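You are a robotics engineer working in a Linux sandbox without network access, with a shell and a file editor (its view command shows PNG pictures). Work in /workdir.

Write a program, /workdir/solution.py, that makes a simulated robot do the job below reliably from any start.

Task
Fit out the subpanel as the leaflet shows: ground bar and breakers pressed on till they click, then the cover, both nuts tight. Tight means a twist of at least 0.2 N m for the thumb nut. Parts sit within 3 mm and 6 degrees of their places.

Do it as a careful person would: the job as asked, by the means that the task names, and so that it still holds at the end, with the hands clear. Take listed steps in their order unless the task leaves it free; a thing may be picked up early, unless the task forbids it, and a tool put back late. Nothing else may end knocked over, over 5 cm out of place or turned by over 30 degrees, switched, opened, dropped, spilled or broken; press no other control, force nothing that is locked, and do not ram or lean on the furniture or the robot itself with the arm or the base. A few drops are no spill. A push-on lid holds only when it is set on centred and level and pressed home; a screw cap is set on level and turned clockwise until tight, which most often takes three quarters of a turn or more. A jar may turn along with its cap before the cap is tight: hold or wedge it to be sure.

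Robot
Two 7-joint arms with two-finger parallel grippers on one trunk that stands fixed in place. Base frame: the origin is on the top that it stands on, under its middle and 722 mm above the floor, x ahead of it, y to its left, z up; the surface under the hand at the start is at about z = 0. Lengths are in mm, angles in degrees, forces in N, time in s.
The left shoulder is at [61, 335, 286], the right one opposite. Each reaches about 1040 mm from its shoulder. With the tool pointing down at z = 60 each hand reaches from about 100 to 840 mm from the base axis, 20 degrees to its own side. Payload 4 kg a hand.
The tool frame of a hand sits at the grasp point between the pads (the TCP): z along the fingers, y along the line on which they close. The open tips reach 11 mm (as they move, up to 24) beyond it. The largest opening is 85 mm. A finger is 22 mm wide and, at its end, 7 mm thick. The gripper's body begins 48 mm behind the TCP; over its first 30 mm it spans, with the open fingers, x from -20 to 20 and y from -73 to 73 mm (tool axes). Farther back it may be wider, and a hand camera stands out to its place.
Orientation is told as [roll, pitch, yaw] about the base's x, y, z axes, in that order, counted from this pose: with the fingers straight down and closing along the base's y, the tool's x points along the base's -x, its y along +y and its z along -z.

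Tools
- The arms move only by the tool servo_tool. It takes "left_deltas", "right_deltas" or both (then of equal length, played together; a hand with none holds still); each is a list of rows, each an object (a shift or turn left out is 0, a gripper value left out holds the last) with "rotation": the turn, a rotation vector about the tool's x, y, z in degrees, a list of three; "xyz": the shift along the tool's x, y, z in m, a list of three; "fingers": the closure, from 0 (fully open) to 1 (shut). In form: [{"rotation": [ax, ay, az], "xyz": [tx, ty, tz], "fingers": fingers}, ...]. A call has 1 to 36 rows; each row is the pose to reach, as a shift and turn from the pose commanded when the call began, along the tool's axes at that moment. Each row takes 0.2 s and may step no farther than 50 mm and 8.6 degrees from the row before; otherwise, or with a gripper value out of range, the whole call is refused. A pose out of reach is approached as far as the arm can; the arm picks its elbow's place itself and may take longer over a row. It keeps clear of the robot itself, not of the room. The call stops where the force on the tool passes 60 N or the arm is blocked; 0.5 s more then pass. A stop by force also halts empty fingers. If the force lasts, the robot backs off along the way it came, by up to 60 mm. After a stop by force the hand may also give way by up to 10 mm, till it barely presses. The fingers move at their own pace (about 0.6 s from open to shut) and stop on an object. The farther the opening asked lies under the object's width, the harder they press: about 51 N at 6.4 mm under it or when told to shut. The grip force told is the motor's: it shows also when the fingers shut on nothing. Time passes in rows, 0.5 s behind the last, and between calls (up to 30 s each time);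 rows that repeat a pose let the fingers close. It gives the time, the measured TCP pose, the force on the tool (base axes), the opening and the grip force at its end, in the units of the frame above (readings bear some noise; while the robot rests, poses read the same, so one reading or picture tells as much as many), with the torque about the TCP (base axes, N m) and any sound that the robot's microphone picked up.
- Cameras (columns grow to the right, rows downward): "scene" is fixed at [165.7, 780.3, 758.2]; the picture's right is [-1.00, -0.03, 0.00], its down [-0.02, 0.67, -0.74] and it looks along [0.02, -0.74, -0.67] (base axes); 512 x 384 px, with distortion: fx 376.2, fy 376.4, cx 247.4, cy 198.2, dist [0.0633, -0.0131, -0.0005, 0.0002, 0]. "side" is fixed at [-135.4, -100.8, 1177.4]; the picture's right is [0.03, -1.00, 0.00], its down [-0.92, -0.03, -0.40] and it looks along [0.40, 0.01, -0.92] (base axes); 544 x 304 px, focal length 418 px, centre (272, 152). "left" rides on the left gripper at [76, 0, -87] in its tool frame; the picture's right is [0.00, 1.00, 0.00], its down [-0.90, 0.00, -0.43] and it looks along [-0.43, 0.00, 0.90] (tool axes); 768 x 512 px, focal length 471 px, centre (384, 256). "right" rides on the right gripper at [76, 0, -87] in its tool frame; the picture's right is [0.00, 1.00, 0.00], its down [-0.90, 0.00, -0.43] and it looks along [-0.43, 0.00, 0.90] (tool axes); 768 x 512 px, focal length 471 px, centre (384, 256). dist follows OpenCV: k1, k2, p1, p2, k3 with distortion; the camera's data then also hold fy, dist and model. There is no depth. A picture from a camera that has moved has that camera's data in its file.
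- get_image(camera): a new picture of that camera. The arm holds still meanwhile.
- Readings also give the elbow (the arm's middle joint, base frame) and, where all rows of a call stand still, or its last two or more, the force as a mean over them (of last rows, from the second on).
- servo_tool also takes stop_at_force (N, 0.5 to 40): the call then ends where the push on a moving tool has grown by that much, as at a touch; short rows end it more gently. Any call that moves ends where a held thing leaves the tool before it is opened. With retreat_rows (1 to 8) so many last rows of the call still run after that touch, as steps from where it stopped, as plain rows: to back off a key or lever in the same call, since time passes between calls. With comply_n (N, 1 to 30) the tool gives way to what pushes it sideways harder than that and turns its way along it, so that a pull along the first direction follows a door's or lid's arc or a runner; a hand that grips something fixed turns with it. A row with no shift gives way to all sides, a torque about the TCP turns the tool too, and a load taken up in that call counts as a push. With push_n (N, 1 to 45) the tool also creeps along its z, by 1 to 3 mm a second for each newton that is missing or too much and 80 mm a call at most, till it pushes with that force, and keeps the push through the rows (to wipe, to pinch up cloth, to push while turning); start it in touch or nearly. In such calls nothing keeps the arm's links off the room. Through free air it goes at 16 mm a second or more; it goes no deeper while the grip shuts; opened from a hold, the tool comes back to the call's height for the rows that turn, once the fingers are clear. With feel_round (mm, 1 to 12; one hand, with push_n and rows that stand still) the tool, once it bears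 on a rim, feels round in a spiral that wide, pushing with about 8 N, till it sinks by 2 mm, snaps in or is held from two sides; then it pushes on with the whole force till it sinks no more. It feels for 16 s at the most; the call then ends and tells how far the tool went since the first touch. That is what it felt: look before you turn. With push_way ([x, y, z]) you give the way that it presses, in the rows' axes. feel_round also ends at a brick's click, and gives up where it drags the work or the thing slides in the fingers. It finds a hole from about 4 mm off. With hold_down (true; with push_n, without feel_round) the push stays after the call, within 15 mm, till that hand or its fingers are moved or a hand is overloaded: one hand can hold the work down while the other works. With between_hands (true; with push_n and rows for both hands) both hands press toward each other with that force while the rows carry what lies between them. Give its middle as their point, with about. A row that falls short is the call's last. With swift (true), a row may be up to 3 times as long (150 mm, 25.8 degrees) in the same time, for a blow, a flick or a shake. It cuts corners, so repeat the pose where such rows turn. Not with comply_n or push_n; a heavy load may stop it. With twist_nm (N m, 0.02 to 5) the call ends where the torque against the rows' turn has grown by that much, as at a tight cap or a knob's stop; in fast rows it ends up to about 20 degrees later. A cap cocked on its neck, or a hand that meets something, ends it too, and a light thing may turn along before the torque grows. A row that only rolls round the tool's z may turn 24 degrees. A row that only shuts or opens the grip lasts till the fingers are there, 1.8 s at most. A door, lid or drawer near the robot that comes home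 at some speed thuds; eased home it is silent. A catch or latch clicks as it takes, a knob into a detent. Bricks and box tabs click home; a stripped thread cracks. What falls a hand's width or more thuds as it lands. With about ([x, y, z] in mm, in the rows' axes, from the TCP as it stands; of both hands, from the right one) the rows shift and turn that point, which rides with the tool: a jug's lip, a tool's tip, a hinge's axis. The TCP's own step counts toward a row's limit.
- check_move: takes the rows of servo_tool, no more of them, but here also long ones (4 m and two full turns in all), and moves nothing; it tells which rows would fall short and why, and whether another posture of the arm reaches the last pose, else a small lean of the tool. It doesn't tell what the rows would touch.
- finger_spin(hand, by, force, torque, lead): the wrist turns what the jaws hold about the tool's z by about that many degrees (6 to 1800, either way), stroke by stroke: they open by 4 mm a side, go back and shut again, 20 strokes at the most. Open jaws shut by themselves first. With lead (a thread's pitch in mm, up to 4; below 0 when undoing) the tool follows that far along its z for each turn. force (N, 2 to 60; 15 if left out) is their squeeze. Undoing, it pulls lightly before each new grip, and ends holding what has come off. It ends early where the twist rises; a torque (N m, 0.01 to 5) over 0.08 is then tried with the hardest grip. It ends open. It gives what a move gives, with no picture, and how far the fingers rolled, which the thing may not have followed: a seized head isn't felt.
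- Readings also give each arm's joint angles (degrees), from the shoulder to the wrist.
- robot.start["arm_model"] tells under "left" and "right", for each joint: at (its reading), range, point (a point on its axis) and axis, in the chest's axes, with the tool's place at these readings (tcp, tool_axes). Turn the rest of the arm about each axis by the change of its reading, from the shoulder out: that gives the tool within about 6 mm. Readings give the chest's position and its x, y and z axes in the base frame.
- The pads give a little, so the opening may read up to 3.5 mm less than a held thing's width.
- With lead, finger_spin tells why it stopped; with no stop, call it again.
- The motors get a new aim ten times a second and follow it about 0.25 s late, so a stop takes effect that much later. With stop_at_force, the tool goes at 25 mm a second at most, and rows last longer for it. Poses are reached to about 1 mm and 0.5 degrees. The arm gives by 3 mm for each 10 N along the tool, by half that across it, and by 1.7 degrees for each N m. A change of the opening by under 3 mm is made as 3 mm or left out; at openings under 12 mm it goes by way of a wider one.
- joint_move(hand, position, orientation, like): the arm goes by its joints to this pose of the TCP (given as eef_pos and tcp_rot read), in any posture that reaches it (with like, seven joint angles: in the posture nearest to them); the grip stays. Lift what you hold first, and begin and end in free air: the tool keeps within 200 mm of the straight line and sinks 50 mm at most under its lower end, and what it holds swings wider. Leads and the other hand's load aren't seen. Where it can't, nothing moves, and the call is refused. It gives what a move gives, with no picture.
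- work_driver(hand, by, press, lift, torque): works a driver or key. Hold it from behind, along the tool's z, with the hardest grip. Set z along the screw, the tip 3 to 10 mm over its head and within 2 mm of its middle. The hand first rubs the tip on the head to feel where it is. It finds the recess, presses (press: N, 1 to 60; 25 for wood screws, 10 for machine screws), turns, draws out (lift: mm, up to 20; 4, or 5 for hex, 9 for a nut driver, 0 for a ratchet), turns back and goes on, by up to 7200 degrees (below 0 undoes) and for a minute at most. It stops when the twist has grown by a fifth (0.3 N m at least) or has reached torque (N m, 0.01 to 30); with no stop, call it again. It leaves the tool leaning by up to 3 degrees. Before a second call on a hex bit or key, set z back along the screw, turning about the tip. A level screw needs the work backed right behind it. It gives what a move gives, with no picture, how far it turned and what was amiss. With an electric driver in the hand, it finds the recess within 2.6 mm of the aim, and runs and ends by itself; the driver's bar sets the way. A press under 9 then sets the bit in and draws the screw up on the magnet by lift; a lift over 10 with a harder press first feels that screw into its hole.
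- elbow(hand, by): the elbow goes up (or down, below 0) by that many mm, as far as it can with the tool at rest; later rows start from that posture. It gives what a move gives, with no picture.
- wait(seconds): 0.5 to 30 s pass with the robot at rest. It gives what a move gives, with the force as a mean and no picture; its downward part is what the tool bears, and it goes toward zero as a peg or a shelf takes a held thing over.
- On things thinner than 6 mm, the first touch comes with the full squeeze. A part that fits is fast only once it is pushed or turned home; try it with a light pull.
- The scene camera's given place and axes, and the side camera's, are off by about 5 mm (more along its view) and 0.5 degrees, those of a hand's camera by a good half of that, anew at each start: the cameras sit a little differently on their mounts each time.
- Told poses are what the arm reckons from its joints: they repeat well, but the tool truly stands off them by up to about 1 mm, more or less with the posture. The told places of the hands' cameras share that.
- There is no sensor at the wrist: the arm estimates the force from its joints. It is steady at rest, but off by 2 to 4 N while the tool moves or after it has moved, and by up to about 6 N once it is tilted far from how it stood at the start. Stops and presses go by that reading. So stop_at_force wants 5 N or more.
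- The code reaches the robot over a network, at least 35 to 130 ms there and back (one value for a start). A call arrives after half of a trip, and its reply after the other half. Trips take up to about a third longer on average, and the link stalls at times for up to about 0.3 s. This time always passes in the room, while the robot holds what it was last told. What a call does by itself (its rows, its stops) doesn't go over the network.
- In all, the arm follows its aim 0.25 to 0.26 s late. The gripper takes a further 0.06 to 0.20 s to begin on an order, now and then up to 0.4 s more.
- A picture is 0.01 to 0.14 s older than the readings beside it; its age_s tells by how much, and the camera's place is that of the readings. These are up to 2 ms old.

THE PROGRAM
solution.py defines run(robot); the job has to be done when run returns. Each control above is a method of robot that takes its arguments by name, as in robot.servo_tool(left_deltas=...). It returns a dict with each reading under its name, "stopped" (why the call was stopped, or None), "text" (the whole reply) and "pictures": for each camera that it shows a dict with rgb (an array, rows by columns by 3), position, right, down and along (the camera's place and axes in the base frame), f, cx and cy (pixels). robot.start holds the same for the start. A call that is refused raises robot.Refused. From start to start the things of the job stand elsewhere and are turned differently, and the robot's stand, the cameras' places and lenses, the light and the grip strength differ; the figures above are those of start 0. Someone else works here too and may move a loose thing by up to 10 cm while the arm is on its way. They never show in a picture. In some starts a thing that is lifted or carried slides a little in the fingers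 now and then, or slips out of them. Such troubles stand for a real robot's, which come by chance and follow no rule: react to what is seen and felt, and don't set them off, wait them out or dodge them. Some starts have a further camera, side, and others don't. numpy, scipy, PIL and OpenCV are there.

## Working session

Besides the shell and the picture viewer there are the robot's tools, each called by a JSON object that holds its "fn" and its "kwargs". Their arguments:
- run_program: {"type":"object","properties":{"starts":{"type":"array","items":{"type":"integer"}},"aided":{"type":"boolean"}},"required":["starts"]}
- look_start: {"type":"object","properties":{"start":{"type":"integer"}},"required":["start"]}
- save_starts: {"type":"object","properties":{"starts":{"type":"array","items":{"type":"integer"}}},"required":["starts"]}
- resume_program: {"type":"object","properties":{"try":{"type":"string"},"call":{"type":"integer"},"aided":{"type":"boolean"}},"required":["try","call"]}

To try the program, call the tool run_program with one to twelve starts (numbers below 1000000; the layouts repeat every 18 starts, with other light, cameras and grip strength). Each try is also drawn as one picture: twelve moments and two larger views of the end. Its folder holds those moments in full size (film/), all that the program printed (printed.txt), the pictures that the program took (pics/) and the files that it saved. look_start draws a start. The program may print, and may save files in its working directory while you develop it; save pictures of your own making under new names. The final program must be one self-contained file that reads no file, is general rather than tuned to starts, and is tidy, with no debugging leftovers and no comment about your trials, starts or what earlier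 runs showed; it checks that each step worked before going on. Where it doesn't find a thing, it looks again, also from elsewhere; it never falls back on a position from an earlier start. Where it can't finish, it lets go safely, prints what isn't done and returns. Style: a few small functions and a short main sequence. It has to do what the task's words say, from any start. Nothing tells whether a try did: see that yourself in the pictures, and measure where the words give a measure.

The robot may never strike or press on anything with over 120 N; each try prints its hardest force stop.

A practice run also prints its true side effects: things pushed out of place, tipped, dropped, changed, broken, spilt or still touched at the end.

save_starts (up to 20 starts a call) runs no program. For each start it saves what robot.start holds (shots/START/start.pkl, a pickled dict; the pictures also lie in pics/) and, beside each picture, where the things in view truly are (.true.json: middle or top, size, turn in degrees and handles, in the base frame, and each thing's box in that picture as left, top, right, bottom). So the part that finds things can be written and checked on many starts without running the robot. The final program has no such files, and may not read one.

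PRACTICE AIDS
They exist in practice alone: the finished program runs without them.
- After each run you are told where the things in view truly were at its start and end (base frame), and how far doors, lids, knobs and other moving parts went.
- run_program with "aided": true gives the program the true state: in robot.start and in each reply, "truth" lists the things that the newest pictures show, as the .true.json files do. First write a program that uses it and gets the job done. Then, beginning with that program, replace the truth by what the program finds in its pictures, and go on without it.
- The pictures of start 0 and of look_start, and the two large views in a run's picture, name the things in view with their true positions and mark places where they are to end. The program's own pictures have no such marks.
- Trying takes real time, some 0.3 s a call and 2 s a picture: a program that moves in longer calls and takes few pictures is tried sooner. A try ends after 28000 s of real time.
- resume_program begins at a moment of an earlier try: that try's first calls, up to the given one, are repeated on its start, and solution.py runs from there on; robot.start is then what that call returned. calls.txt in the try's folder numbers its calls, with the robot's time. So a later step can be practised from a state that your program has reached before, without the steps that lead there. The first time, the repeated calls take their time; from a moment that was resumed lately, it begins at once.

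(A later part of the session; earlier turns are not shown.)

{"fn": "run_program", "kwargs": {"starts": [0,3,12,8,19,22,28,38,41,50,51,60]}}

```text
start 0: the program ran to its end; ended at 163 s after 77 calls; force stops 0; side effects: none; picture: runs/012_start0/film.png
truly, at the start (base frame, mm): panel cover middle [303.0, -480.0, 24.0], turned 26.0 degrees; forty amp breaker middle [394.0, 351.0, 25.0], turned 162.0 degrees; twenty amp breaker middle [270.0, -8.0, 37.0], turned 68.0 degrees; twenty amp breaker middle [134.0, 32.0, 12.0], turned 96.0 degrees; fifteen amp breaker middle [453.0, -34.0, 12.0], turned -130.0 degrees; twenty amp breaker middle [288.0, 377.0, 12.0], turned -79.0 degrees; fifteen amp breaker middle [134.0, 181.0, 12.0], turned 170.0 degrees; fifteen amp breaker middle [333.0, 146.0, 12.0], turned -135.0 degrees; ground bar middle [516.0, 103.0, 8.0], turned 116.0 degrees; thumb nut middle [531.0, 210.0, 9.0], turned -15.0 degrees; thumb nut middle [397.0, 245.0, 9.0], turned -66.0 degrees; subpanel leaflet middle [670.0, -195.0, 133.0], turned -94.0 degrees; batten rest middle [364.0, -507.0, 6.0], turned -63.0 degrees
truly, at the end (base frame, mm): panel cover middle [303.0, -480.0, 24.0], turned 26.0 degrees; forty amp breaker middle [394.0, 351.0, 25.0], turned 162.0 degrees; twenty amp breaker middle [270.0, -8.0, 37.0], turned 68.0 degrees; twenty amp breaker middle [134.0, 32.0, 12.0], turned 96.0 degrees; fifteen amp breaker middle [453.0, -34.0, 12.0], turned -130.0 degrees; twenty amp breaker middle [288.0, 377.0, 12.0], turned -79.0 degrees; fifteen amp breaker middle [134.0, 181.0, 12.0], turned 170.0 degrees; fifteen amp breaker middle [333.0, 146.0, 12.0], turned -135.0 degrees; ground bar middle [516.0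, 103.0, 8.0], turned 116.0 degrees; thumb nut middle [531.0, 210.0, 9.0], turned -15.0 degrees; thumb nut middle [397.0, 245.0, 9.0], turned -66.0 degrees; batten rest middle [364.0, -507.0, 6.0], turned -63.0 degrees; subpanel leaflet middle [670.0, -195.0, 133.0], turned -94.0 degrees
Traceback (most recent call last):
  File "solution.py", line 1460, in run
    try: _run(robot)
         ~~~~^^^^^^^
  File "solution.py", line 1383, in run
    bench.survey()
    ~~~~~~~~~~~~^^
  File "solution.py", line 1043, in survey
    self.recognise(view)
    ~~~~~~~~~~~~~~^^^^^^
  File "solution.py", line 1434, in recognise
    log('  seen', *[f'{t.kind.name[:4]} {t.score:.2f} d{norm(step_between(old[t], t.place)[:3]):.1f};' for t in r],
                                                                          ~~~^^^
KeyError: <<run_path>.Thing object at 0x7fe2999a6850>

start 3: the program ran to its end; ended at 172 s after 77 calls; force stops 0; side effects: none; picture: runs/012_start3/film.png
truly, at the start (base frame, mm): panel cover middle [318.0, -605.0, 21.0], turned 111.0 degrees; forty amp breaker middle [342.0, -53.0, 25.0], turned 137.0 degrees; twenty amp breaker middle [596.0, 36.0, 12.0], turned -62.0 degrees; twenty amp breaker middle [70.0, 108.0, 12.0], turned 163.0 degrees; fifteen amp breaker middle [470.0, -148.0, 12.0], turned -100.0 degrees; twenty amp breaker middle [91.0, -94.0, 12.0], turned 180.0 degrees; fifteen amp breaker middle [391.0, 87.0, 12.0], turned -105.0 degrees; fifteen amp breaker middle [240.0, 158.0, 12.0], turned -85.0 degrees; ground bar middle [241.0, 17.0, 8.0], turned 77.0 degrees; thumb nut middle [213.0, -102.0, 9.0], turned 123.0 degrees; thumb nut middle [462.0, -26.0, 9.0], turned -168.0 degrees; subpanel leaflet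 middle [669.0, -320.0, 133.0], turned -95.0 degrees; batten rest middle [327.0, -542.0, 6.0], turned -65.0 degrees
truly, at the end (base frame, mm): panel cover middle [318.0, -605.0, 21.0], turned 111.0 degrees; forty amp breaker middle [342.0, -53.0, 25.0], turned 137.0 degrees; twenty amp breaker middle [596.0, 36.0, 12.0], turned -62.0 degrees; twenty amp breaker middle [70.0, 108.0, 12.0], turned 163.0 degrees; fifteen amp breaker middle [470.0, -148.0, 12.0], turned -100.0 degrees; twenty amp breaker middle [91.0, -94.0, 12.0], turned 180.0 degrees; fifteen amp breaker middle [391.0, 87.0, 12.0], turned -105.0 degrees; fifteen amp breaker middle [240.0, 158.0, 12.0], turned -85.0 degrees; ground bar middle [241.0, 17.0, 8.0], turned 77.0 degrees; thumb nut middle [213.0, -102.0, 9.0], turned 123.0 degrees; thumb nut middle [462.0, -26.0, 9.0], turned -168.0 degrees; batten rest middle [327.0, -542.0, 6.0], turned -65.0 degrees; subpanel leaflet middle [669.0, -320.0, 133.0], turned -95.0 degrees
Traceback (most recent call last):
  File "solution.py", line 1460, in run
    try: _run(robot)
         ~~~~^^^^^^^
  File "solution.py", line 1383, in run
    bench.survey()
    ~~~~~~~~~~~~^^
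  File "solution.py", line 1043, in survey
    self.recognise(view)
    ~~~~~~~~~~~~~~^^^^^^
  File "solution.py", line 1434, in recognise
    log('  seen', *[f'{t.kind.name[:4]} {t.score:.2f} d{norm(step_between(old[t], t.place)[:3]):.1f};' for t in r],
                                                                          ~~~^^^
KeyError: <<run_path>.Thing object at 0x7f1c7869ed50>

start 12: the program ran to its end; ended at 186 s after 85 calls; force stops 0; side effects: none; picture: runs/012_start12/film.png
truly, at the start (base frame, mm): panel cover middle [283.0, -515.0, 22.0], turned -28.0 degrees; forty amp breaker middle [346.0, 332.0, 25.0], turned 7.0 degrees; twenty amp breaker middle [150.0, 170.0, 12.0], turned 159.0 degrees; twenty amp breaker middle [169.0, -128.0, 37.0], turned -2.0 degrees; fifteen amp breaker middle [472.0, 81.0, 12.0], turned -51.0 degrees; twenty amp breaker middle [324.0, 151.0, 12.0], turned -60.0 degrees; fifteen amp breaker middle [263.0, 85.0, 37.0], turned -96.0 degrees; fifteen amp breaker middle [172.0, 357.0, 12.0], turned 175.0 degrees; ground bar middle [519.0, 295.0, 8.0], turned -136.0 degrees; thumb nut middle [348.0, 421.0, 9.0], turned 133.0 degrees; thumb nut middle [227.0, 262.0, 9.0], turned 174.0 degrees; subpanel leaflet middle [660.0, -117.0, 133.0], turned -95.0 degrees; batten rest middle [285.0, -416.0, 6.0], turned -87.0 degrees
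truly, at the end (base frame, mm): panel cover middle [283.0, -515.0, 22.0], turned -28.0 degrees; forty amp breaker middle [346.0, 332.0, 25.0], turned 7.0 degrees; twenty amp breaker middle [150.0, 170.0, 12.0], turned 159.0 degrees; twenty amp breaker middle [169.0, -128.0, 37.0], turned -2.0 degrees; fifteen amp breaker middle [472.0, 81.0, 12.0], turned -51.0 degrees; twenty amp breaker middle [324.0, 151.0, 12.0], turned -60.0 degrees; fifteen amp breaker middle [263.0, 85.0, 37.0], turned -96.0 degrees; fifteen amp breaker middle [172.0, 357.0, 12.0], turned 175.0 degrees; ground bar middle [519.0, 295.0, 8.0], turned -136.0 degrees; thumb nut middle [348.0, 421.0, 9.0], turned 133.0 degrees; thumb nut middle [227.0, 262.0, 9.0], turned 174.0 degrees; batten rest middle [285.0, -416.0, 6.0], turned -87.0 degrees; subpanel leaflet middle [660.0, -117.0, 133.0], turned -95.0 degrees
Traceback (most recent call last):
  File "solution.py", line 1460, in run
    try: _run(robot)
         ~~~~^^^^^^^
  File "solution.py", line 1383, in run
    bench.survey()
    ~~~~~~~~~~~~^^
  File "solution.py", line 1043, in survey
    self.recognise(view)
    ~~~~~~~~~~~~~~^^^^^^
  File "solution.py", line 1434, in recognise
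    log('  seen', *[f'{t.kind.name[:4]} {t.score:.2f} d{norm(step_between(old[t], t.place)[:3]):.1f};' for t in r],
                                                                          ~~~^^^
KeyError: <<run_path>.Thing object at 0x7f0722e02710>

start 8: the program ran to its end; ended at 186 s after 81 calls; force stops 0; side effects: none; picture: runs/012_start8/film.png
truly, at the start (base frame, mm): panel cover middle [881.0, -68.0, 19.0], turned 3.0 degrees; forty amp breaker middle [183.0, -45.0, 25.0], turned -110.0 degrees; twenty amp breaker middle [118.0, -202.0, 12.0], turned 167.0 degrees; twenty amp breaker middle [406.0, -226.0, 12.0], turned -66.0 degrees; fifteen amp breaker middle [575.0, 152.0, 12.0], turned -109.0 degrees; twenty amp breaker middle [375.0, 65.0, 12.0], turned -83.0 degrees; fifteen amp breaker middle [112.0, 202.0, 12.0], turned -68.0 degrees; fifteen amp breaker middle [368.0, 340.0, 12.0], turned 90.0 degrees; ground bar middle [253.0, 99.0, 8.0], turned 159.0 degrees; thumb nut middle [98.0, 10.0, 9.0], turned -92.0 degrees; thumb nut middle [80.0, -117.0, 9.0], turned 165.0 degrees; subpanel leaflet middle [651.0, 336.0, 133.0], turned -4.0 degrees
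truly, at the end (base frame, mm): panel cover middle [881.0, -68.0, 19.0], turned 3.0 degrees; forty amp breaker middle [183.0, -45.0, 25.0], turned -110.0 degrees; twenty amp breaker middle [118.0, -202.0, 12.0], turned 167.0 degrees; twenty amp breaker middle [406.0, -226.0, 12.0], turned -66.0 degrees; fifteen amp breaker middle [575.0, 152.0, 12.0], turned -109.0 degrees; twenty amp breaker middle [375.0, 65.0, 12.0], turned -83.0 degrees; fifteen amp breaker middle [112.0, 202.0, 12.0], turned -68.0 degrees; fifteen amp breaker middle [368.0, 340.0, 12.0], turned 90.0 degrees; ground bar middle [253.0, 99.0, 8.0], turned 159.0 degrees; thumb nut middle [98.0, 10.0, 9.0], turned -92.0 degrees; thumb nut middle [80.0, -117.0, 9.0], turned 165.0 degrees; batten rest middle [809.0, -41.0, 6.0], turned -21.0 degrees; subpanel leaflet middle [651.0, 336.0, 133.0], turned -4.0 degrees
Traceback (most recent call last):
  File "solution.py", line 1460, in run
    try: _run(robot)
         ~~~~^^^^^^^
  File "solution.py", line 1383, in run
    bench.survey()
    ~~~~~~~~~~~~^^
  File "solution.py", line 1043, in survey
    self.recognise(view)
    ~~~~~~~~~~~~~~^^^^^^
  File "solution.py", line 1434, in recognise
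    log('  seen', *[f'{t.kind.name[:4]} {t.score:.2f} d{norm(step_between(old[t], t.place)[:3]):.1f};' for t in r],
                                                                          ~~~^^^
KeyError: <<run_path>.Thing object at 0x7f4e7a2ca850>

start 19: the program ran to its end; ended at 162 s after 78 calls; force stops 0; side effects: none; picture: runs/012_start19/film.png
truly, at the start (base frame, mm): panel cover middle [217.0, -579.0, 20.0], turned 138.0 degrees; forty amp breaker middle [145.0, 196.0, 25.0], turned 20.0 degrees; twenty amp breaker middle [241.0, 304.0, 12.0], turned 161.0 degrees; twenty amp breaker middle [360.0, 67.0, 12.0], turned 95.0 degrees; fifteen amp breaker middle [133.0, -16.0, 12.0], turned -83.0 degrees; twenty amp breaker middle [231.0, 27.0, 12.0], turned 89.0 degrees; fifteen amp breaker middle [331.0, 179.0, 12.0], turned 146.0 degrees; fifteen amp breaker middle [477.0, 180.0, 12.0], turned -32.0 degrees; ground bar middle [400.0, 313.0, 8.0], turned -176.0 degrees; thumb nut middle [562.0, -32.0, 9.0], turned 75.0 degrees; thumb nut middle [429.0, -29.0, 9.0], turned -22.0 degrees; subpanel leaflet middle [546.0, -290.0, 133.0], turned -80.0 degrees
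truly, at the end (base frame, mm): panel cover middle [217.0, -579.0, 20.0], turned 138.0 degrees; forty amp breaker middle [145.0, 196.0, 25.0], turned 20.0 degrees; twenty amp breaker middle [241.0, 304.0, 12.0], turned 161.0 degrees; twenty amp breaker middle [360.0, 67.0, 12.0], turned 95.0 degrees; fifteen amp breaker middle [133.0, -16.0, 12.0], turned -83.0 degrees; twenty amp breaker middle [231.0, 27.0, 12.0], turned 89.0 degrees; fifteen amp breaker middle [331.0, 179.0, 12.0], turned 146.0 degrees; fifteen amp breaker middle [477.0, 180.0, 12.0], turned -32.0 degrees; ground bar middle [400.0, 313.0, 8.0], turned -176.0 degrees; thumb nut middle [562.0, -32.0, 9.0], turned 75.0 degrees; thumb nut middle [429.0, -29.0, 9.0], turned -22.0 degrees; subpanel leaflet middle [546.0, -290.0, 133.0], turned -80.0 degrees; batten rest middle [227.0, -510.0, 6.0], turned -82.0 degrees
Traceback (most recent call last):
  File "solution.py", line 1460, in run
    try: _run(robot)
         ~~~~^^^^^^^
  File "solution.py", line 1383, in run
    bench.survey()
    ~~~~~~~~~~~~^^
  File "solution.py", line 1043, in survey
    self.recognise(view)
    ~~~~~~~~~~~~~~^^^^^^
  File "solution.py", line 1434, in recognise
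    log('  seen', *[f'{t.kind.name[:4]} {t.score:.2f} d{norm(step_between(old[t], t.place)[:3]):.1f};' for t in r],
                                                                          ~~~^^^
KeyError: <<run_path>.Thing object at 0x7f3360b8e850>

start 22: the program ran to its end; ended at 186 s after 85 calls; force stops 0; side effects: none; picture: runs/012_start22/film.png
truly, at the start (base frame, mm): panel cover middle [363.0, -372.0, 22.0], turned 3.0 degrees; forty amp breaker middle [473.0, 452.0, 25.0], turned 137.0 degrees; twenty amp breaker middle [470.0, 113.0, 12.0], turned -75.0 degrees; twenty amp breaker middle [449.0, -98.0, 12.0], turned -116.0 degrees; fifteen amp breaker middle [260.0, 275.0, 12.0], turned -22.0 degrees; twenty amp breaker middle [483.0, 319.0, 12.0], turned -29.0 degrees; fifteen amp breaker middle [602.0, 193.0, 12.0], turned 1.0 degrees; fifteen amp breaker middle [284.0, 445.0, 12.0], turned 27.0 degrees; ground bar middle [120.0, 205.0, 8.0], turned -124.0 degrees; thumb nut middle [276.0, 172.0, 9.0], turned -34.0 degrees; thumb nut middle [374.0, 125.0, 9.0], turned 112.0 degrees; subpanel leaflet middle [660.0, -92.0, 133.0], turned -86.0 degrees
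truly, at the end (base frame, mm): panel cover middle [363.0, -372.0, 22.0], turned 3.0 degrees; forty amp breaker middle [473.0, 452.0, 25.0], turned 137.0 degrees; twenty amp breaker middle [470.0, 113.0, 12.0], turned -75.0 degrees; twenty amp breaker middle [449.0, -98.0, 12.0], turned -116.0 degrees; fifteen amp breaker middle [260.0, 275.0, 12.0], turned -22.0 degrees; twenty amp breaker middle [483.0, 319.0, 12.0], turned -29.0 degrees; fifteen amp breaker middle [602.0, 193.0, 12.0], turned 1.0 degrees; fifteen amp breaker middle [284.0, 445.0, 12.0], turned 27.0 degrees; ground bar middle [120.0, 205.0, 8.0], turned -124.0 degrees; thumb nut middle [276.0, 172.0, 9.0], turned -34.0 degrees; thumb nut middle [374.0, 125.0, 9.0], turned 112.0 degrees; batten rest middle [410.0, -391.0, 6.0], turned -87.0 degrees; subpanel leaflet middle [660.0, -92.0, 133.0], turned -86.0 degrees
Traceback (most recent call last):
  File "solution.py", line 1460, in run
    try: _run(robot)
         ~~~~^^^^^^^
  File "solution.py", line 1383, in run
    bench.survey()
    ~~~~~~~~~~~~^^
  File "solution.py", line 1043, in survey
    self.recognise(view)
    ~~~~~~~~~~~~~~^^^^^^
  File "solution.py", line 1434, in recognise
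    log('  seen', *[f'{t.kind.name[:4]} {t.score:.2f} d{norm(step_between(old[t], t.place)[:3]):.1f};' for t in r],
                                                                          ~~~^^^
KeyError: <<run_path>.Thing object at 0x7f1ebf5aa710>

start 28: the program ran to its end; ended at 145 s after 70 calls; force stops 0; side effects: none; picture: runs/012_start28/film.png
truly, at the start (base frame, mm): panel cover middle [486.0, -492.0, 24.0], turned -95.0 degrees; forty amp breaker middle [-36.0, 166.0, 25.0], turned 164.0 degrees; twenty amp breaker middle [305.0, 202.0, 12.0], turned -137.0 degrees; twenty amp breaker middle [181.0, 114.0, 12.0], turned -70.0 degrees; fifteen amp breaker middle [134.0, -15.0, 12.0], turned -166.0 degrees; twenty amp breaker middle [428.0, -64.0, 12.0], turned 72.0 degrees; fifteen amp breaker middle [106.0, 208.0, 12.0], turned -17.0 degrees; fifteen amp breaker middle [-81.0, -115.0, 12.0], turned -25.0 degrees; ground bar middle [318.0, 64.0, 8.0], turned -31.0 degrees; thumb nut middle [267.0, 1.0, 9.0], turned -61.0 degrees; thumb nut middle [130.0, -166.0, 9.0], turned 159.0 degrees; batten rest middle [502.0, -457.0, 6.0], turned -53.0 degrees; subpanel leaflet middle [650.0, 10.0, 133.0], turned -47.0 degrees
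truly, at the end (base frame, mm): panel cover middle [486.0, -492.0, 24.0], turned -95.0 degrees; forty amp breaker middle [-36.0, 166.0, 25.0], turned 164.0 degrees; twenty amp breaker middle [305.0, 202.0, 12.0], turned -137.0 degrees; twenty amp breaker middle [181.0, 114.0, 12.0], turned -70.0 degrees; fifteen amp breaker middle [134.0, -15.0, 12.0], turned -166.0 degrees; twenty amp breaker middle [428.0, -64.0, 12.0], turned 72.0 degrees; fifteen amp breaker middle [106.0, 208.0, 12.0], turned -17.0 degrees; fifteen amp breaker middle [-81.0, -115.0, 12.0], turned -25.0 degrees; ground bar middle [318.0, 64.0, 8.0], turned -31.0 degrees; thumb nut middle [267.0, 1.0, 9.0], turned -61.0 degrees; thumb nut middle [130.0, -166.0, 9.0], turned 159.0 degrees; batten rest middle [502.0, -457.0, 6.0], turned -53.0 degrees; subpanel leaflet middle [650.0, 10.0, 133.0], turned -47.0 degrees
Traceback (most recent call last):
  File "solution.py", line 1460, in run
    try: _run(robot)
         ~~~~^^^^^^^
  File "solution.py", line 1383, in run
    bench.survey()
    ~~~~~~~~~~~~^^
  File "solution.py", line 1043, in survey
    self.recognise(view)
    ~~~~~~~~~~~~~~^^^^^^
  File "solution.py", line 1434, in recognise
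    log('  seen', *[f'{t.kind.name[:4]} {t.score:.2f} d{norm(step_between(old[t], t.place)[:3]):.1f};' for t in r],
                                                                          ~~~^^^
KeyError: <<run_path>.Thing object at 0x7fcf1f352d50>

start 38: the program ran to its end; ended at 169 s after 76 calls; force stops 0; side effects: none; picture: runs/012_start38/film.png
truly, at the start (base frame, mm): panel cover middle [323.0, -477.0, 20.0], turned -75.0 degrees; forty amp breaker middle [496.0, 195.0, 25.0], turned 152.0 degrees; twenty amp breaker middle [286.0, 340.0, 12.0], turned -135.0 degrees; twenty amp breaker middle [429.0, 355.0, 12.0], turned 121.0 degrees; fifteen amp breaker middle [22.0, 109.0, 12.0], turned 8.0 degrees; twenty amp breaker middle [383.0, 7.0, 12.0], turned -90.0 degrees; fifteen amp breaker middle [387.0, 168.0, 12.0], turned 35.0 degrees; fifteen amp breaker middle [19.0, 217.0, 12.0], turned 81.0 degrees; ground bar middle [426.0, -118.0, 8.0], turned -32.0 degrees; thumb nut middle [116.0, 105.0, 9.0], turned 18.0 degrees; thumb nut middle [450.0, 67.0, 9.0], turned 160.0 degrees; subpanel leaflet middle [617.0, -196.0, 133.0], turned -85.0 degrees; batten rest middle [334.0, -449.0, 6.0], turned -96.0 degrees
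truly, at the end (base frame, mm): panel cover middle [323.0, -477.0, 20.0], turned -75.0 degrees; forty amp breaker middle [496.0, 195.0, 25.0], turned 152.0 degrees; twenty amp breaker middle [286.0, 340.0, 12.0], turned -135.0 degrees; twenty amp breaker middle [429.0, 355.0, 12.0], turned 121.0 degrees; fifteen amp breaker middle [22.0, 109.0, 12.0], turned 8.0 degrees; twenty amp breaker middle [383.0, 7.0, 12.0], turned -90.0 degrees; fifteen amp breaker middle [387.0, 168.0, 12.0], turned 35.0 degrees; fifteen amp breaker middle [19.0, 217.0, 12.0], turned 81.0 degrees; ground bar middle [426.0, -118.0, 8.0], turned -32.0 degrees; thumb nut middle [116.0, 105.0, 9.0], turned 18.0 degrees; thumb nut middle [450.0, 67.0, 9.0], turned 160.0 degrees; batten rest middle [334.0, -449.0, 6.0], turned -96.0 degrees; subpanel leaflet middle [617.0, -196.0, 133.0], turned -85.0 degrees
Traceback (most recent call last):
  File "solution.py", line 1460, in run
    try: _run(robot)
         ~~~~^^^^^^^
  File "solution.py", line 1383, in run
    bench.survey()
    ~~~~~~~~~~~~^^
  File "solution.py", line 1043, in survey
    self.recognise(view)
    ~~~~~~~~~~~~~~^^^^^^
  File "solution.py", line 1434, in recognise
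    log('  seen', *[f'{t.kind.name[:4]} {t.score:.2f} d{norm(step_between(old[t], t.place)[:3]):.1f};' for t in r],
                                                                          ~~~^^^
KeyError: <<run_path>.Thing object at 0x7fa18b5c2850>

start 41: the program ran to its end; ended at 167 s after 77 calls; force stops 0; side effects: none; picture: runs/012_start41/film.png
truly, at the start (base frame, mm): panel cover middle [314.0, -499.0, 23.0], turned -176.0 degrees; forty amp breaker middle [157.0, 207.0, 25.0], turned 45.0 degrees; twenty amp breaker middle [524.0, 130.0, 12.0], turned 4.0 degrees; twenty amp breaker middle [381.0, 181.0, 12.0], turned 82.0 degrees; fifteen amp breaker middle [184.0, 61.0, 12.0], turned 117.0 degrees; twenty amp breaker middle [454.0, 2.0, 12.0], turned 159.0 degrees; fifteen amp breaker middle [313.0, 62.0, 12.0], turned -44.0 degrees; fifteen amp breaker middle [363.0, 301.0, 12.0], turned -34.0 degrees; ground bar middle [575.0, 246.0, 8.0], turned 158.0 degrees; thumb nut middle [191.0, 340.0, 9.0], turned 146.0 degrees; thumb nut middle [291.0, 161.0, 9.0], turned -36.0 degrees; subpanel leaflet middle [647.0, -232.0, 133.0], turned -91.0 degrees; batten rest middle [374.0, -449.0, 6.0], turned -78.0 degrees
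truly, at the end (base frame, mm): panel cover middle [314.0, -499.0, 23.0], turned -176.0 degrees; forty amp breaker middle [157.0, 207.0, 25.0], turned 45.0 degrees; twenty amp breaker middle [524.0, 130.0, 12.0], turned 4.0 degrees; twenty amp breaker middle [381.0, 181.0, 12.0], turned 82.0 degrees; fifteen amp breaker middle [184.0, 61.0, 12.0], turned 117.0 degrees; twenty amp breaker middle [454.0, 2.0, 12.0], turned 159.0 degrees; fifteen amp breaker middle [313.0, 62.0, 12.0], turned -44.0 degrees; fifteen amp breaker middle [363.0, 301.0, 12.0], turned -34.0 degrees; ground bar middle [575.0, 246.0, 8.0], turned 158.0 degrees; thumb nut middle [191.0, 340.0, 9.0], turned 146.0 degrees; thumb nut middle [291.0, 161.0, 9.0], turned -36.0 degrees; batten rest middle [374.0, -449.0, 6.0], turned -78.0 degrees; subpanel leaflet middle [647.0, -232.0, 133.0], turned -91.0 degrees
Traceback (most recent call last):
  File "solution.py", line 1460, in run
    try: _run(robot)
         ~~~~^^^^^^^
  File "solution.py", line 1383, in run
    bench.survey()
    ~~~~~~~~~~~~^^
  File "solution.py", line 1043, in survey
    self.recognise(view)
    ~~~~~~~~~~~~~~^^^^^^
  File "solution.py", line 1434, in recognise
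    log('  seen', *[f'{t.kind.name[:4]} {t.score:.2f} d{norm(step_between(old[t], t.place)[:3]):.1f};' for t in r],
                                                                          ~~~^^^
KeyError: <<run_path>.Thing object at 0x7ff5f8c6e850>

start 50: the program ran to its end; ended at 188 s after 81 calls; force stops 0; side effects: none; picture: runs/012_start50/film.png
truly, at the start (base frame, mm): panel cover middle [882.0, -202.0, 24.0], turned -82.0 degrees; forty amp breaker middle [422.0, -279.0, 25.0], turned -115.0 degrees; twenty amp breaker middle [288.0, -277.0, 12.0], turned -101.0 degrees; twenty amp breaker middle [684.0, 102.0, 12.0], turned 173.0 degrees; fifteen amp breaker middle [280.0, 59.0, 12.0], turned 11.0 degrees; twenty amp breaker middle [126.0, -68.0, 12.0], turned 153.0 degrees; fifteen amp breaker middle [432.0, -29.0, 12.0], turned 123.0 degrees; fifteen amp breaker middle [237.0, 186.0, 12.0], turned -60.0 degrees; ground bar middle [428.0, 82.0, 8.0], turned 180.0 degrees; thumb nut middle [445.0, -190.0, 9.0], turned -95.0 degrees; thumb nut middle [357.0, -147.0, 9.0], turned 118.0 degrees; subpanel leaflet middle [680.0, 298.0, 133.0], turned -7.0 degrees
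truly, at the end (base frame, mm): panel cover middle [882.0, -202.0, 24.0], turned -82.0 degrees; forty amp breaker middle [422.0, -279.0, 25.0], turned -115.0 degrees; twenty amp breaker middle [288.0, -277.0, 12.0], turned -101.0 degrees; twenty amp breaker middle [684.0, 102.0, 12.0], turned 173.0 degrees; fifteen amp breaker middle [280.0, 59.0, 12.0], turned 11.0 degrees; twenty amp breaker middle [126.0, -68.0, 12.0], turned 153.0 degrees; fifteen amp breaker middle [432.0, -29.0, 12.0], turned 123.0 degrees; fifteen amp breaker middle [237.0, 186.0, 12.0], turned -60.0 degrees; ground bar middle [428.0, 82.0, 8.0], turned 180.0 degrees; thumb nut middle [445.0, -190.0, 9.0], turned -95.0 degrees; thumb nut middle [357.0, -147.0, 9.0], turned 118.0 degrees; batten rest middle [917.0, -95.0, 6.0], turned 4.0 degrees; subpanel leaflet middle [680.0, 298.0, 133.0], turned -7.0 degrees
Traceback (most recent call last):
  File "solution.py", line 1460, in run
    try: _run(robot)
         ~~~~^^^^^^^
  File "solution.py", line 1383, in run
    bench.survey()
    ~~~~~~~~~~~~^^
  File "solution.py", line 1043, in survey
    self.recognise(view)
    ~~~~~~~~~~~~~~^^^^^^
  File "solution.py", line 1434, in recognise
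    log('  seen', *[f'{t.kind.name[:4]} {t.score:.2f} d{norm(step_between(old[t], t.place)[:3]):.1f};' for t in r],
                                                                          ~~~^^^
KeyError: <<run_path>.Thing object at 0x7fa76a50e850>

start 51: the program ran to its end; ended at 162 s after 77 calls; force stops 0; side effects: none; picture: runs/012_start51/film.png
truly, at the start (base frame, mm): panel cover middle [247.0, -28.0, 24.0], turned -173.0 degrees; forty amp breaker middle [177.0, 693.0, 25.0], turned 108.0 degrees; twenty amp breaker middle [257.0, 451.0, 12.0], turned 153.0 degrees; twenty amp breaker middle [445.0, 211.0, 12.0], turned -75.0 degrees; fifteen amp breaker middle [451.0, 401.0, 12.0], turned -105.0 degrees; twenty amp breaker middle [284.0, 563.0, 12.0], turned 97.0 degrees; fifteen amp breaker middle [412.0, 487.0, 12.0], turned 150.0 degrees; fifteen amp breaker middle [448.0, 652.0, 12.0], turned -39.0 degrees; ground bar middle [568.0, 468.0, 8.0], turned 35.0 degrees; thumb nut middle [66.0, 497.0, 9.0], turned -22.0 degrees; thumb nut middle [115.0, 558.0, 9.0], turned -72.0 degrees; batten rest middle [241.0, -59.0, 6.0], turned -75.0 degrees; subpanel leaflet middle [644.0, 125.0, 133.0], turned -82.0 degrees
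truly, at the end (base frame, mm): panel cover middle [247.0, -28.0, 24.0], turned -173.0 degrees; forty amp breaker middle [177.0, 693.0, 25.0], turned 108.0 degrees; twenty amp breaker middle [257.0, 451.0, 12.0], turned 153.0 degrees; twenty amp breaker middle [445.0, 211.0, 12.0], turned -75.0 degrees; fifteen amp breaker middle [451.0, 401.0, 12.0], turned -105.0 degrees; twenty amp breaker middle [284.0, 563.0, 12.0], turned 97.0 degrees; fifteen amp breaker middle [412.0, 487.0, 12.0], turned 150.0 degrees; fifteen amp breaker middle [448.0, 652.0, 12.0], turned -39.0 degrees; ground bar middle [568.0, 468.0, 8.0], turned 35.0 degrees; thumb nut middle [66.0, 497.0, 9.0], turned -22.0 degrees; thumb nut middle [115.0, 558.0, 9.0], turned -72.0 degrees; batten rest middle [241.0, -59.0, 6.0], turned -75.0 degrees; subpanel leaflet middle [644.0, 125.0, 133.0], turned -82.0 degrees
Traceback (most recent call last):
  File "solution.py", line 1460, in run
    try: _run(robot)
         ~~~~^^^^^^^
  File "solution.py", line 1383, in run
    bench.survey()
    ~~~~~~~~~~~~^^
  File "solution.py", line 1043, in survey
    self.recognise(view)
    ~~~~~~~~~~~~~~^^^^^^
  File "solution.py", line 1434, in recognise
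    log('  seen', *[f'{t.kind.name[:4]} {t.score:.2f} d{norm(step_between(old[t], t.place)[:3]):.1f};' for t in r],
                                                                          ~~~^^^
KeyError: <<run_path>.Thing object at 0x7fb89b13e850>

start 60: the program ran to its end; ended at 191 s after 89 calls; force stops 0; side effects: none; picture: runs/012_start60/film.png
truly, at the start (base frame, mm): panel cover middle [321.0, -248.0, 21.0], turned -78.0 degrees; forty amp breaker middle [410.0, 658.0, 25.0], turned -90.0 degrees; twenty amp breaker middle [264.0, 644.0, 12.0], turned -6.0 degrees; twenty amp breaker middle [105.0, 441.0, 12.0], turned -162.0 degrees; fifteen amp breaker middle [153.0, 557.0, 12.0], turned -74.0 degrees; twenty amp breaker middle [406.0, 392.0, 12.0], turned 167.0 degrees; fifteen amp breaker middle [110.0, 217.0, 12.0], turned -9.0 degrees; fifteen amp breaker middle [584.0, 408.0, 12.0], turned 88.0 degrees; ground bar middle [462.0, 125.0, 8.0], turned 43.0 degrees; thumb nut middle [165.0, 296.0, 9.0], turned -122.0 degrees; thumb nut middle [343.0, 310.0, 9.0], turned -4.0 degrees; subpanel leaflet middle [646.0, 62.0, 133.0], turned -90.0 degrees; batten rest middle [369.0, -195.0, 6.0], turned -81.0 degrees
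truly, at the end (base frame, mm): panel cover middle [321.0, -248.0, 21.0], turned -78.0 degrees; forty amp breaker middle [410.0, 658.0, 25.0], turned -90.0 degrees; twenty amp breaker middle [264.0, 644.0, 12.0], turned -6.0 degrees; twenty amp breaker middle [105.0, 441.0, 12.0], turned -162.0 degrees; fifteen amp breaker middle [153.0, 557.0, 12.0], turned -74.0 degrees; twenty amp breaker middle [406.0, 392.0, 12.0], turned 167.0 degrees; fifteen amp breaker middle [110.0, 217.0, 12.0], turned -9.0 degrees; fifteen amp breaker middle [584.0, 408.0, 12.0], turned 88.0 degrees; ground bar middle [462.0, 125.0, 8.0], turned 43.0 degrees; thumb nut middle [165.0, 296.0, 9.0], turned -122.0 degrees; thumb nut middle [343.0, 310.0, 9.0], turned -4.0 degrees; batten rest middle [369.0, -195.0, 6.0], turned -81.0 degrees; subpanel leaflet middle [646.0, 62.0, 133.0], turned -90.0 degrees
Traceback (most recent call last):
  File "solution.py", line 1460, in run
    try: _run(robot)
         ~~~~^^^^^^^
  File "solution.py", line 1383, in run
    bench.survey()
    ~~~~~~~~~~~~^^
  File "solution.py", line 1043, in survey
    self.recognise(view)
    ~~~~~~~~~~~~~~^^^^^^
  File "solution.py", line 1434, in recognise
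    log('  seen', *[f'{t.kind.name[:4]} {t.score:.2f} d{norm(step_between(old[t], t.place)[:3]):.1f};' for t in r],
                                                                          ~~~^^^
KeyError: <<run_path>.Thing object at 0x7f34d61aa850>
```

```bash
cd /workdir && grep CALIB runs/012_*/log.txt | sed 's/runs.012_//;s/.log.txt//' ; sed -i 's/for t in r\],/for t in r if t in old],/' src/z_dev.py; cat runs/011_start3/calls.txt | sed -n '1,3p;100,104p' | cut -c1-250
```

```text
start0:   131 c63 CALIB left [299.4, -180.5, 1.3, -0.0, -0.0, -90.1] mount [-2.23, -0.63, 0.58, -0.23, -0.07, 0.03] 0.96 4
start0:   163 c77 CALIB right [300.2, -179.4, -1.1, 0.1, -0.0, -90.0] mount [-3.18, -1.84, 1.43, 0.03, -0.19, 0.03] 0.97 4
start12:   154 c70 CALIB left [299.8, -79.9, 0.9, 0.1, -0.0, -90.2] mount [-3.0, 0.8, -0.94, 0.16, -0.09, 0.1] 0.91 4
start12:   186 c85 CALIB right [299.7, -80.6, 0.8, 0.1, -0.0, -90.0] mount [1.55, 3.29, -6.66, -0.0, 0.1, 0.38] 0.91 4
start19:   130 c64 CALIB left [300.6, -178.9, 0.5, -0.0, -0.0, -89.7] mount [-0.85, 1.91, 1.78, -0.11, 0.48, -0.36] 0.98 4
start19:   162 c78 CALIB right [299.2, -179.6, -1.2, 0.0, 0.0, -90.0] mount [0.72, -1.5, -1.27, 0.1, 0.0, -0.12] 0.97 4
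start22:   154 c70 CALIB left [301.6, -79.8, -1.1, 0.1, -0.1, -90.1] mount [0.04, 0.62, -1.74, 0.12, -0.02, 0.37] 0.93 4
start22:   186 c85 CALIB right [300.1, -79.5, -1.1, 0.2, 0.1, -89.8] mount [1.65, -2.86, 3.03, -0.23, 0.19, -0.49] 0.91 4
start28:   118 c57 CALIB left [339.3, -197.3, 0.6, 0.1, -0.0, -44.9] mount [-0.16, 2.15, 0.01, 0.21, 0.1, -0.03] 0.98 4
start28:   145 c70 CALIB right [339.3, -197.8, 0.7, 0.1, 0.0, -45.0] mount [0.92, -0.93, 3.64, -0.31, -0.35, 0.26] 0.97 4
start3:   135 c62 CALIB left [300.0, -279.8, -0.3, 0.0, 0.1, -89.9] mount [0.93, -0.87, -2.63, 0.24, -0.19, 0.23] 0.95 4
start3:   172 c77 CALIB right [300.2, -279.9, -0.2, 0.0, 0.1, -89.8] mount [0.66, 1.44, 3.23, -0.16, 0.14, 0.05] 0.97 4
start38:   133 c61 CALIB left [251.1, -131.2, 1.5, 0.1, -0.1, -90.3] mount [1.46, 1.45, -0.25, 0.01, 0.09, 0.05] 0.98 4
start38:   169 c76 CALIB right [250.5, -130.2, 1.5, 0.1, -0.1, -90.1] mount [3.42, 2.15, -1.59, 0.23, -0.08, 0.16] 0.97 4
start41:   134 c63 CALIB left [298.6, -180.4, 1.1, -0.0, 0.0, -90.2] mount [0.47, -0.77, 4.61, 0.32, -0.43, 0.2] 0.91 4
start41:   167 c77 CALIB right [300.5, -179.7, 0.1, 0.1, 0.1, -90.0] mount [-1.59, -2.69, 1.01, 0.24, -0.26, 0.22] 0.92 4
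start50:   150 c65 CALIB left [630.0, -50.6, 0.0, 0.1, 0.0, 0.0] mount [3.85, -1.76, -0.73, -0.08, 0.03, -0.21] 0.94 4
start50:   188 c81 CALIB right [629.7, -50.1, 0.0, 0.2, 0.1, -0.0] mount [1.02, 0.09, -4.31, 0.15, 0.29, -0.05] 0.97 4
start51:   123 c60 CALIB left [299.7, 219.6, -0.0, 0.0, -0.0, -90.2] mount [-0.36, -2.43, -3.2, -0.42, -0.08, 0.3] 0.93 4
start51:   162 c77 CALIB right [299.5, 220.5, 0.8, 0.1, 0.0, -89.9] mount [2.21, -2.2, -3.6, -0.0, 0.16, 0.11] 0.91 4
start60:   153 c70 CALIB left [299.9, 120.4, 0.0, 0.0, -0.0, -90.0] mount [-2.29, -1.69, 1.71, -0.17, 0.27, 0.1] 0.97 4
start60:   190 c89 CALIB right [299.1, 119.8, 1.1, 0.1, 0.0, -89.9] mount [1.27, 1.98, -0.06, -0.19, 0.22, -0.15] 0.97 4
start8:   149 c65 CALIB left [580.6, -1.5, 1.2, 0.0, -0.1, 0.2] mount [3.75, -0.88, -3.76, 0.05, 0.01, -0.18] 0.92 4
start8:   186 c81 CALIB right [580.9, 0.7, 1.2, 0.0, -0.1, -0.1] mount [0.95, 0.15, 3.2, -0.28, -0.41, -0.0] 0.97 4
1 1.2 s servo_tool
2 3.0 s servo_tool
3 5.0 s joint_move
100 233.3 s get_image
101 241.9 s joint_move
102 244.1 s joint_move
103 246.2 s joint_move
104 247.7 s servo_tool
```

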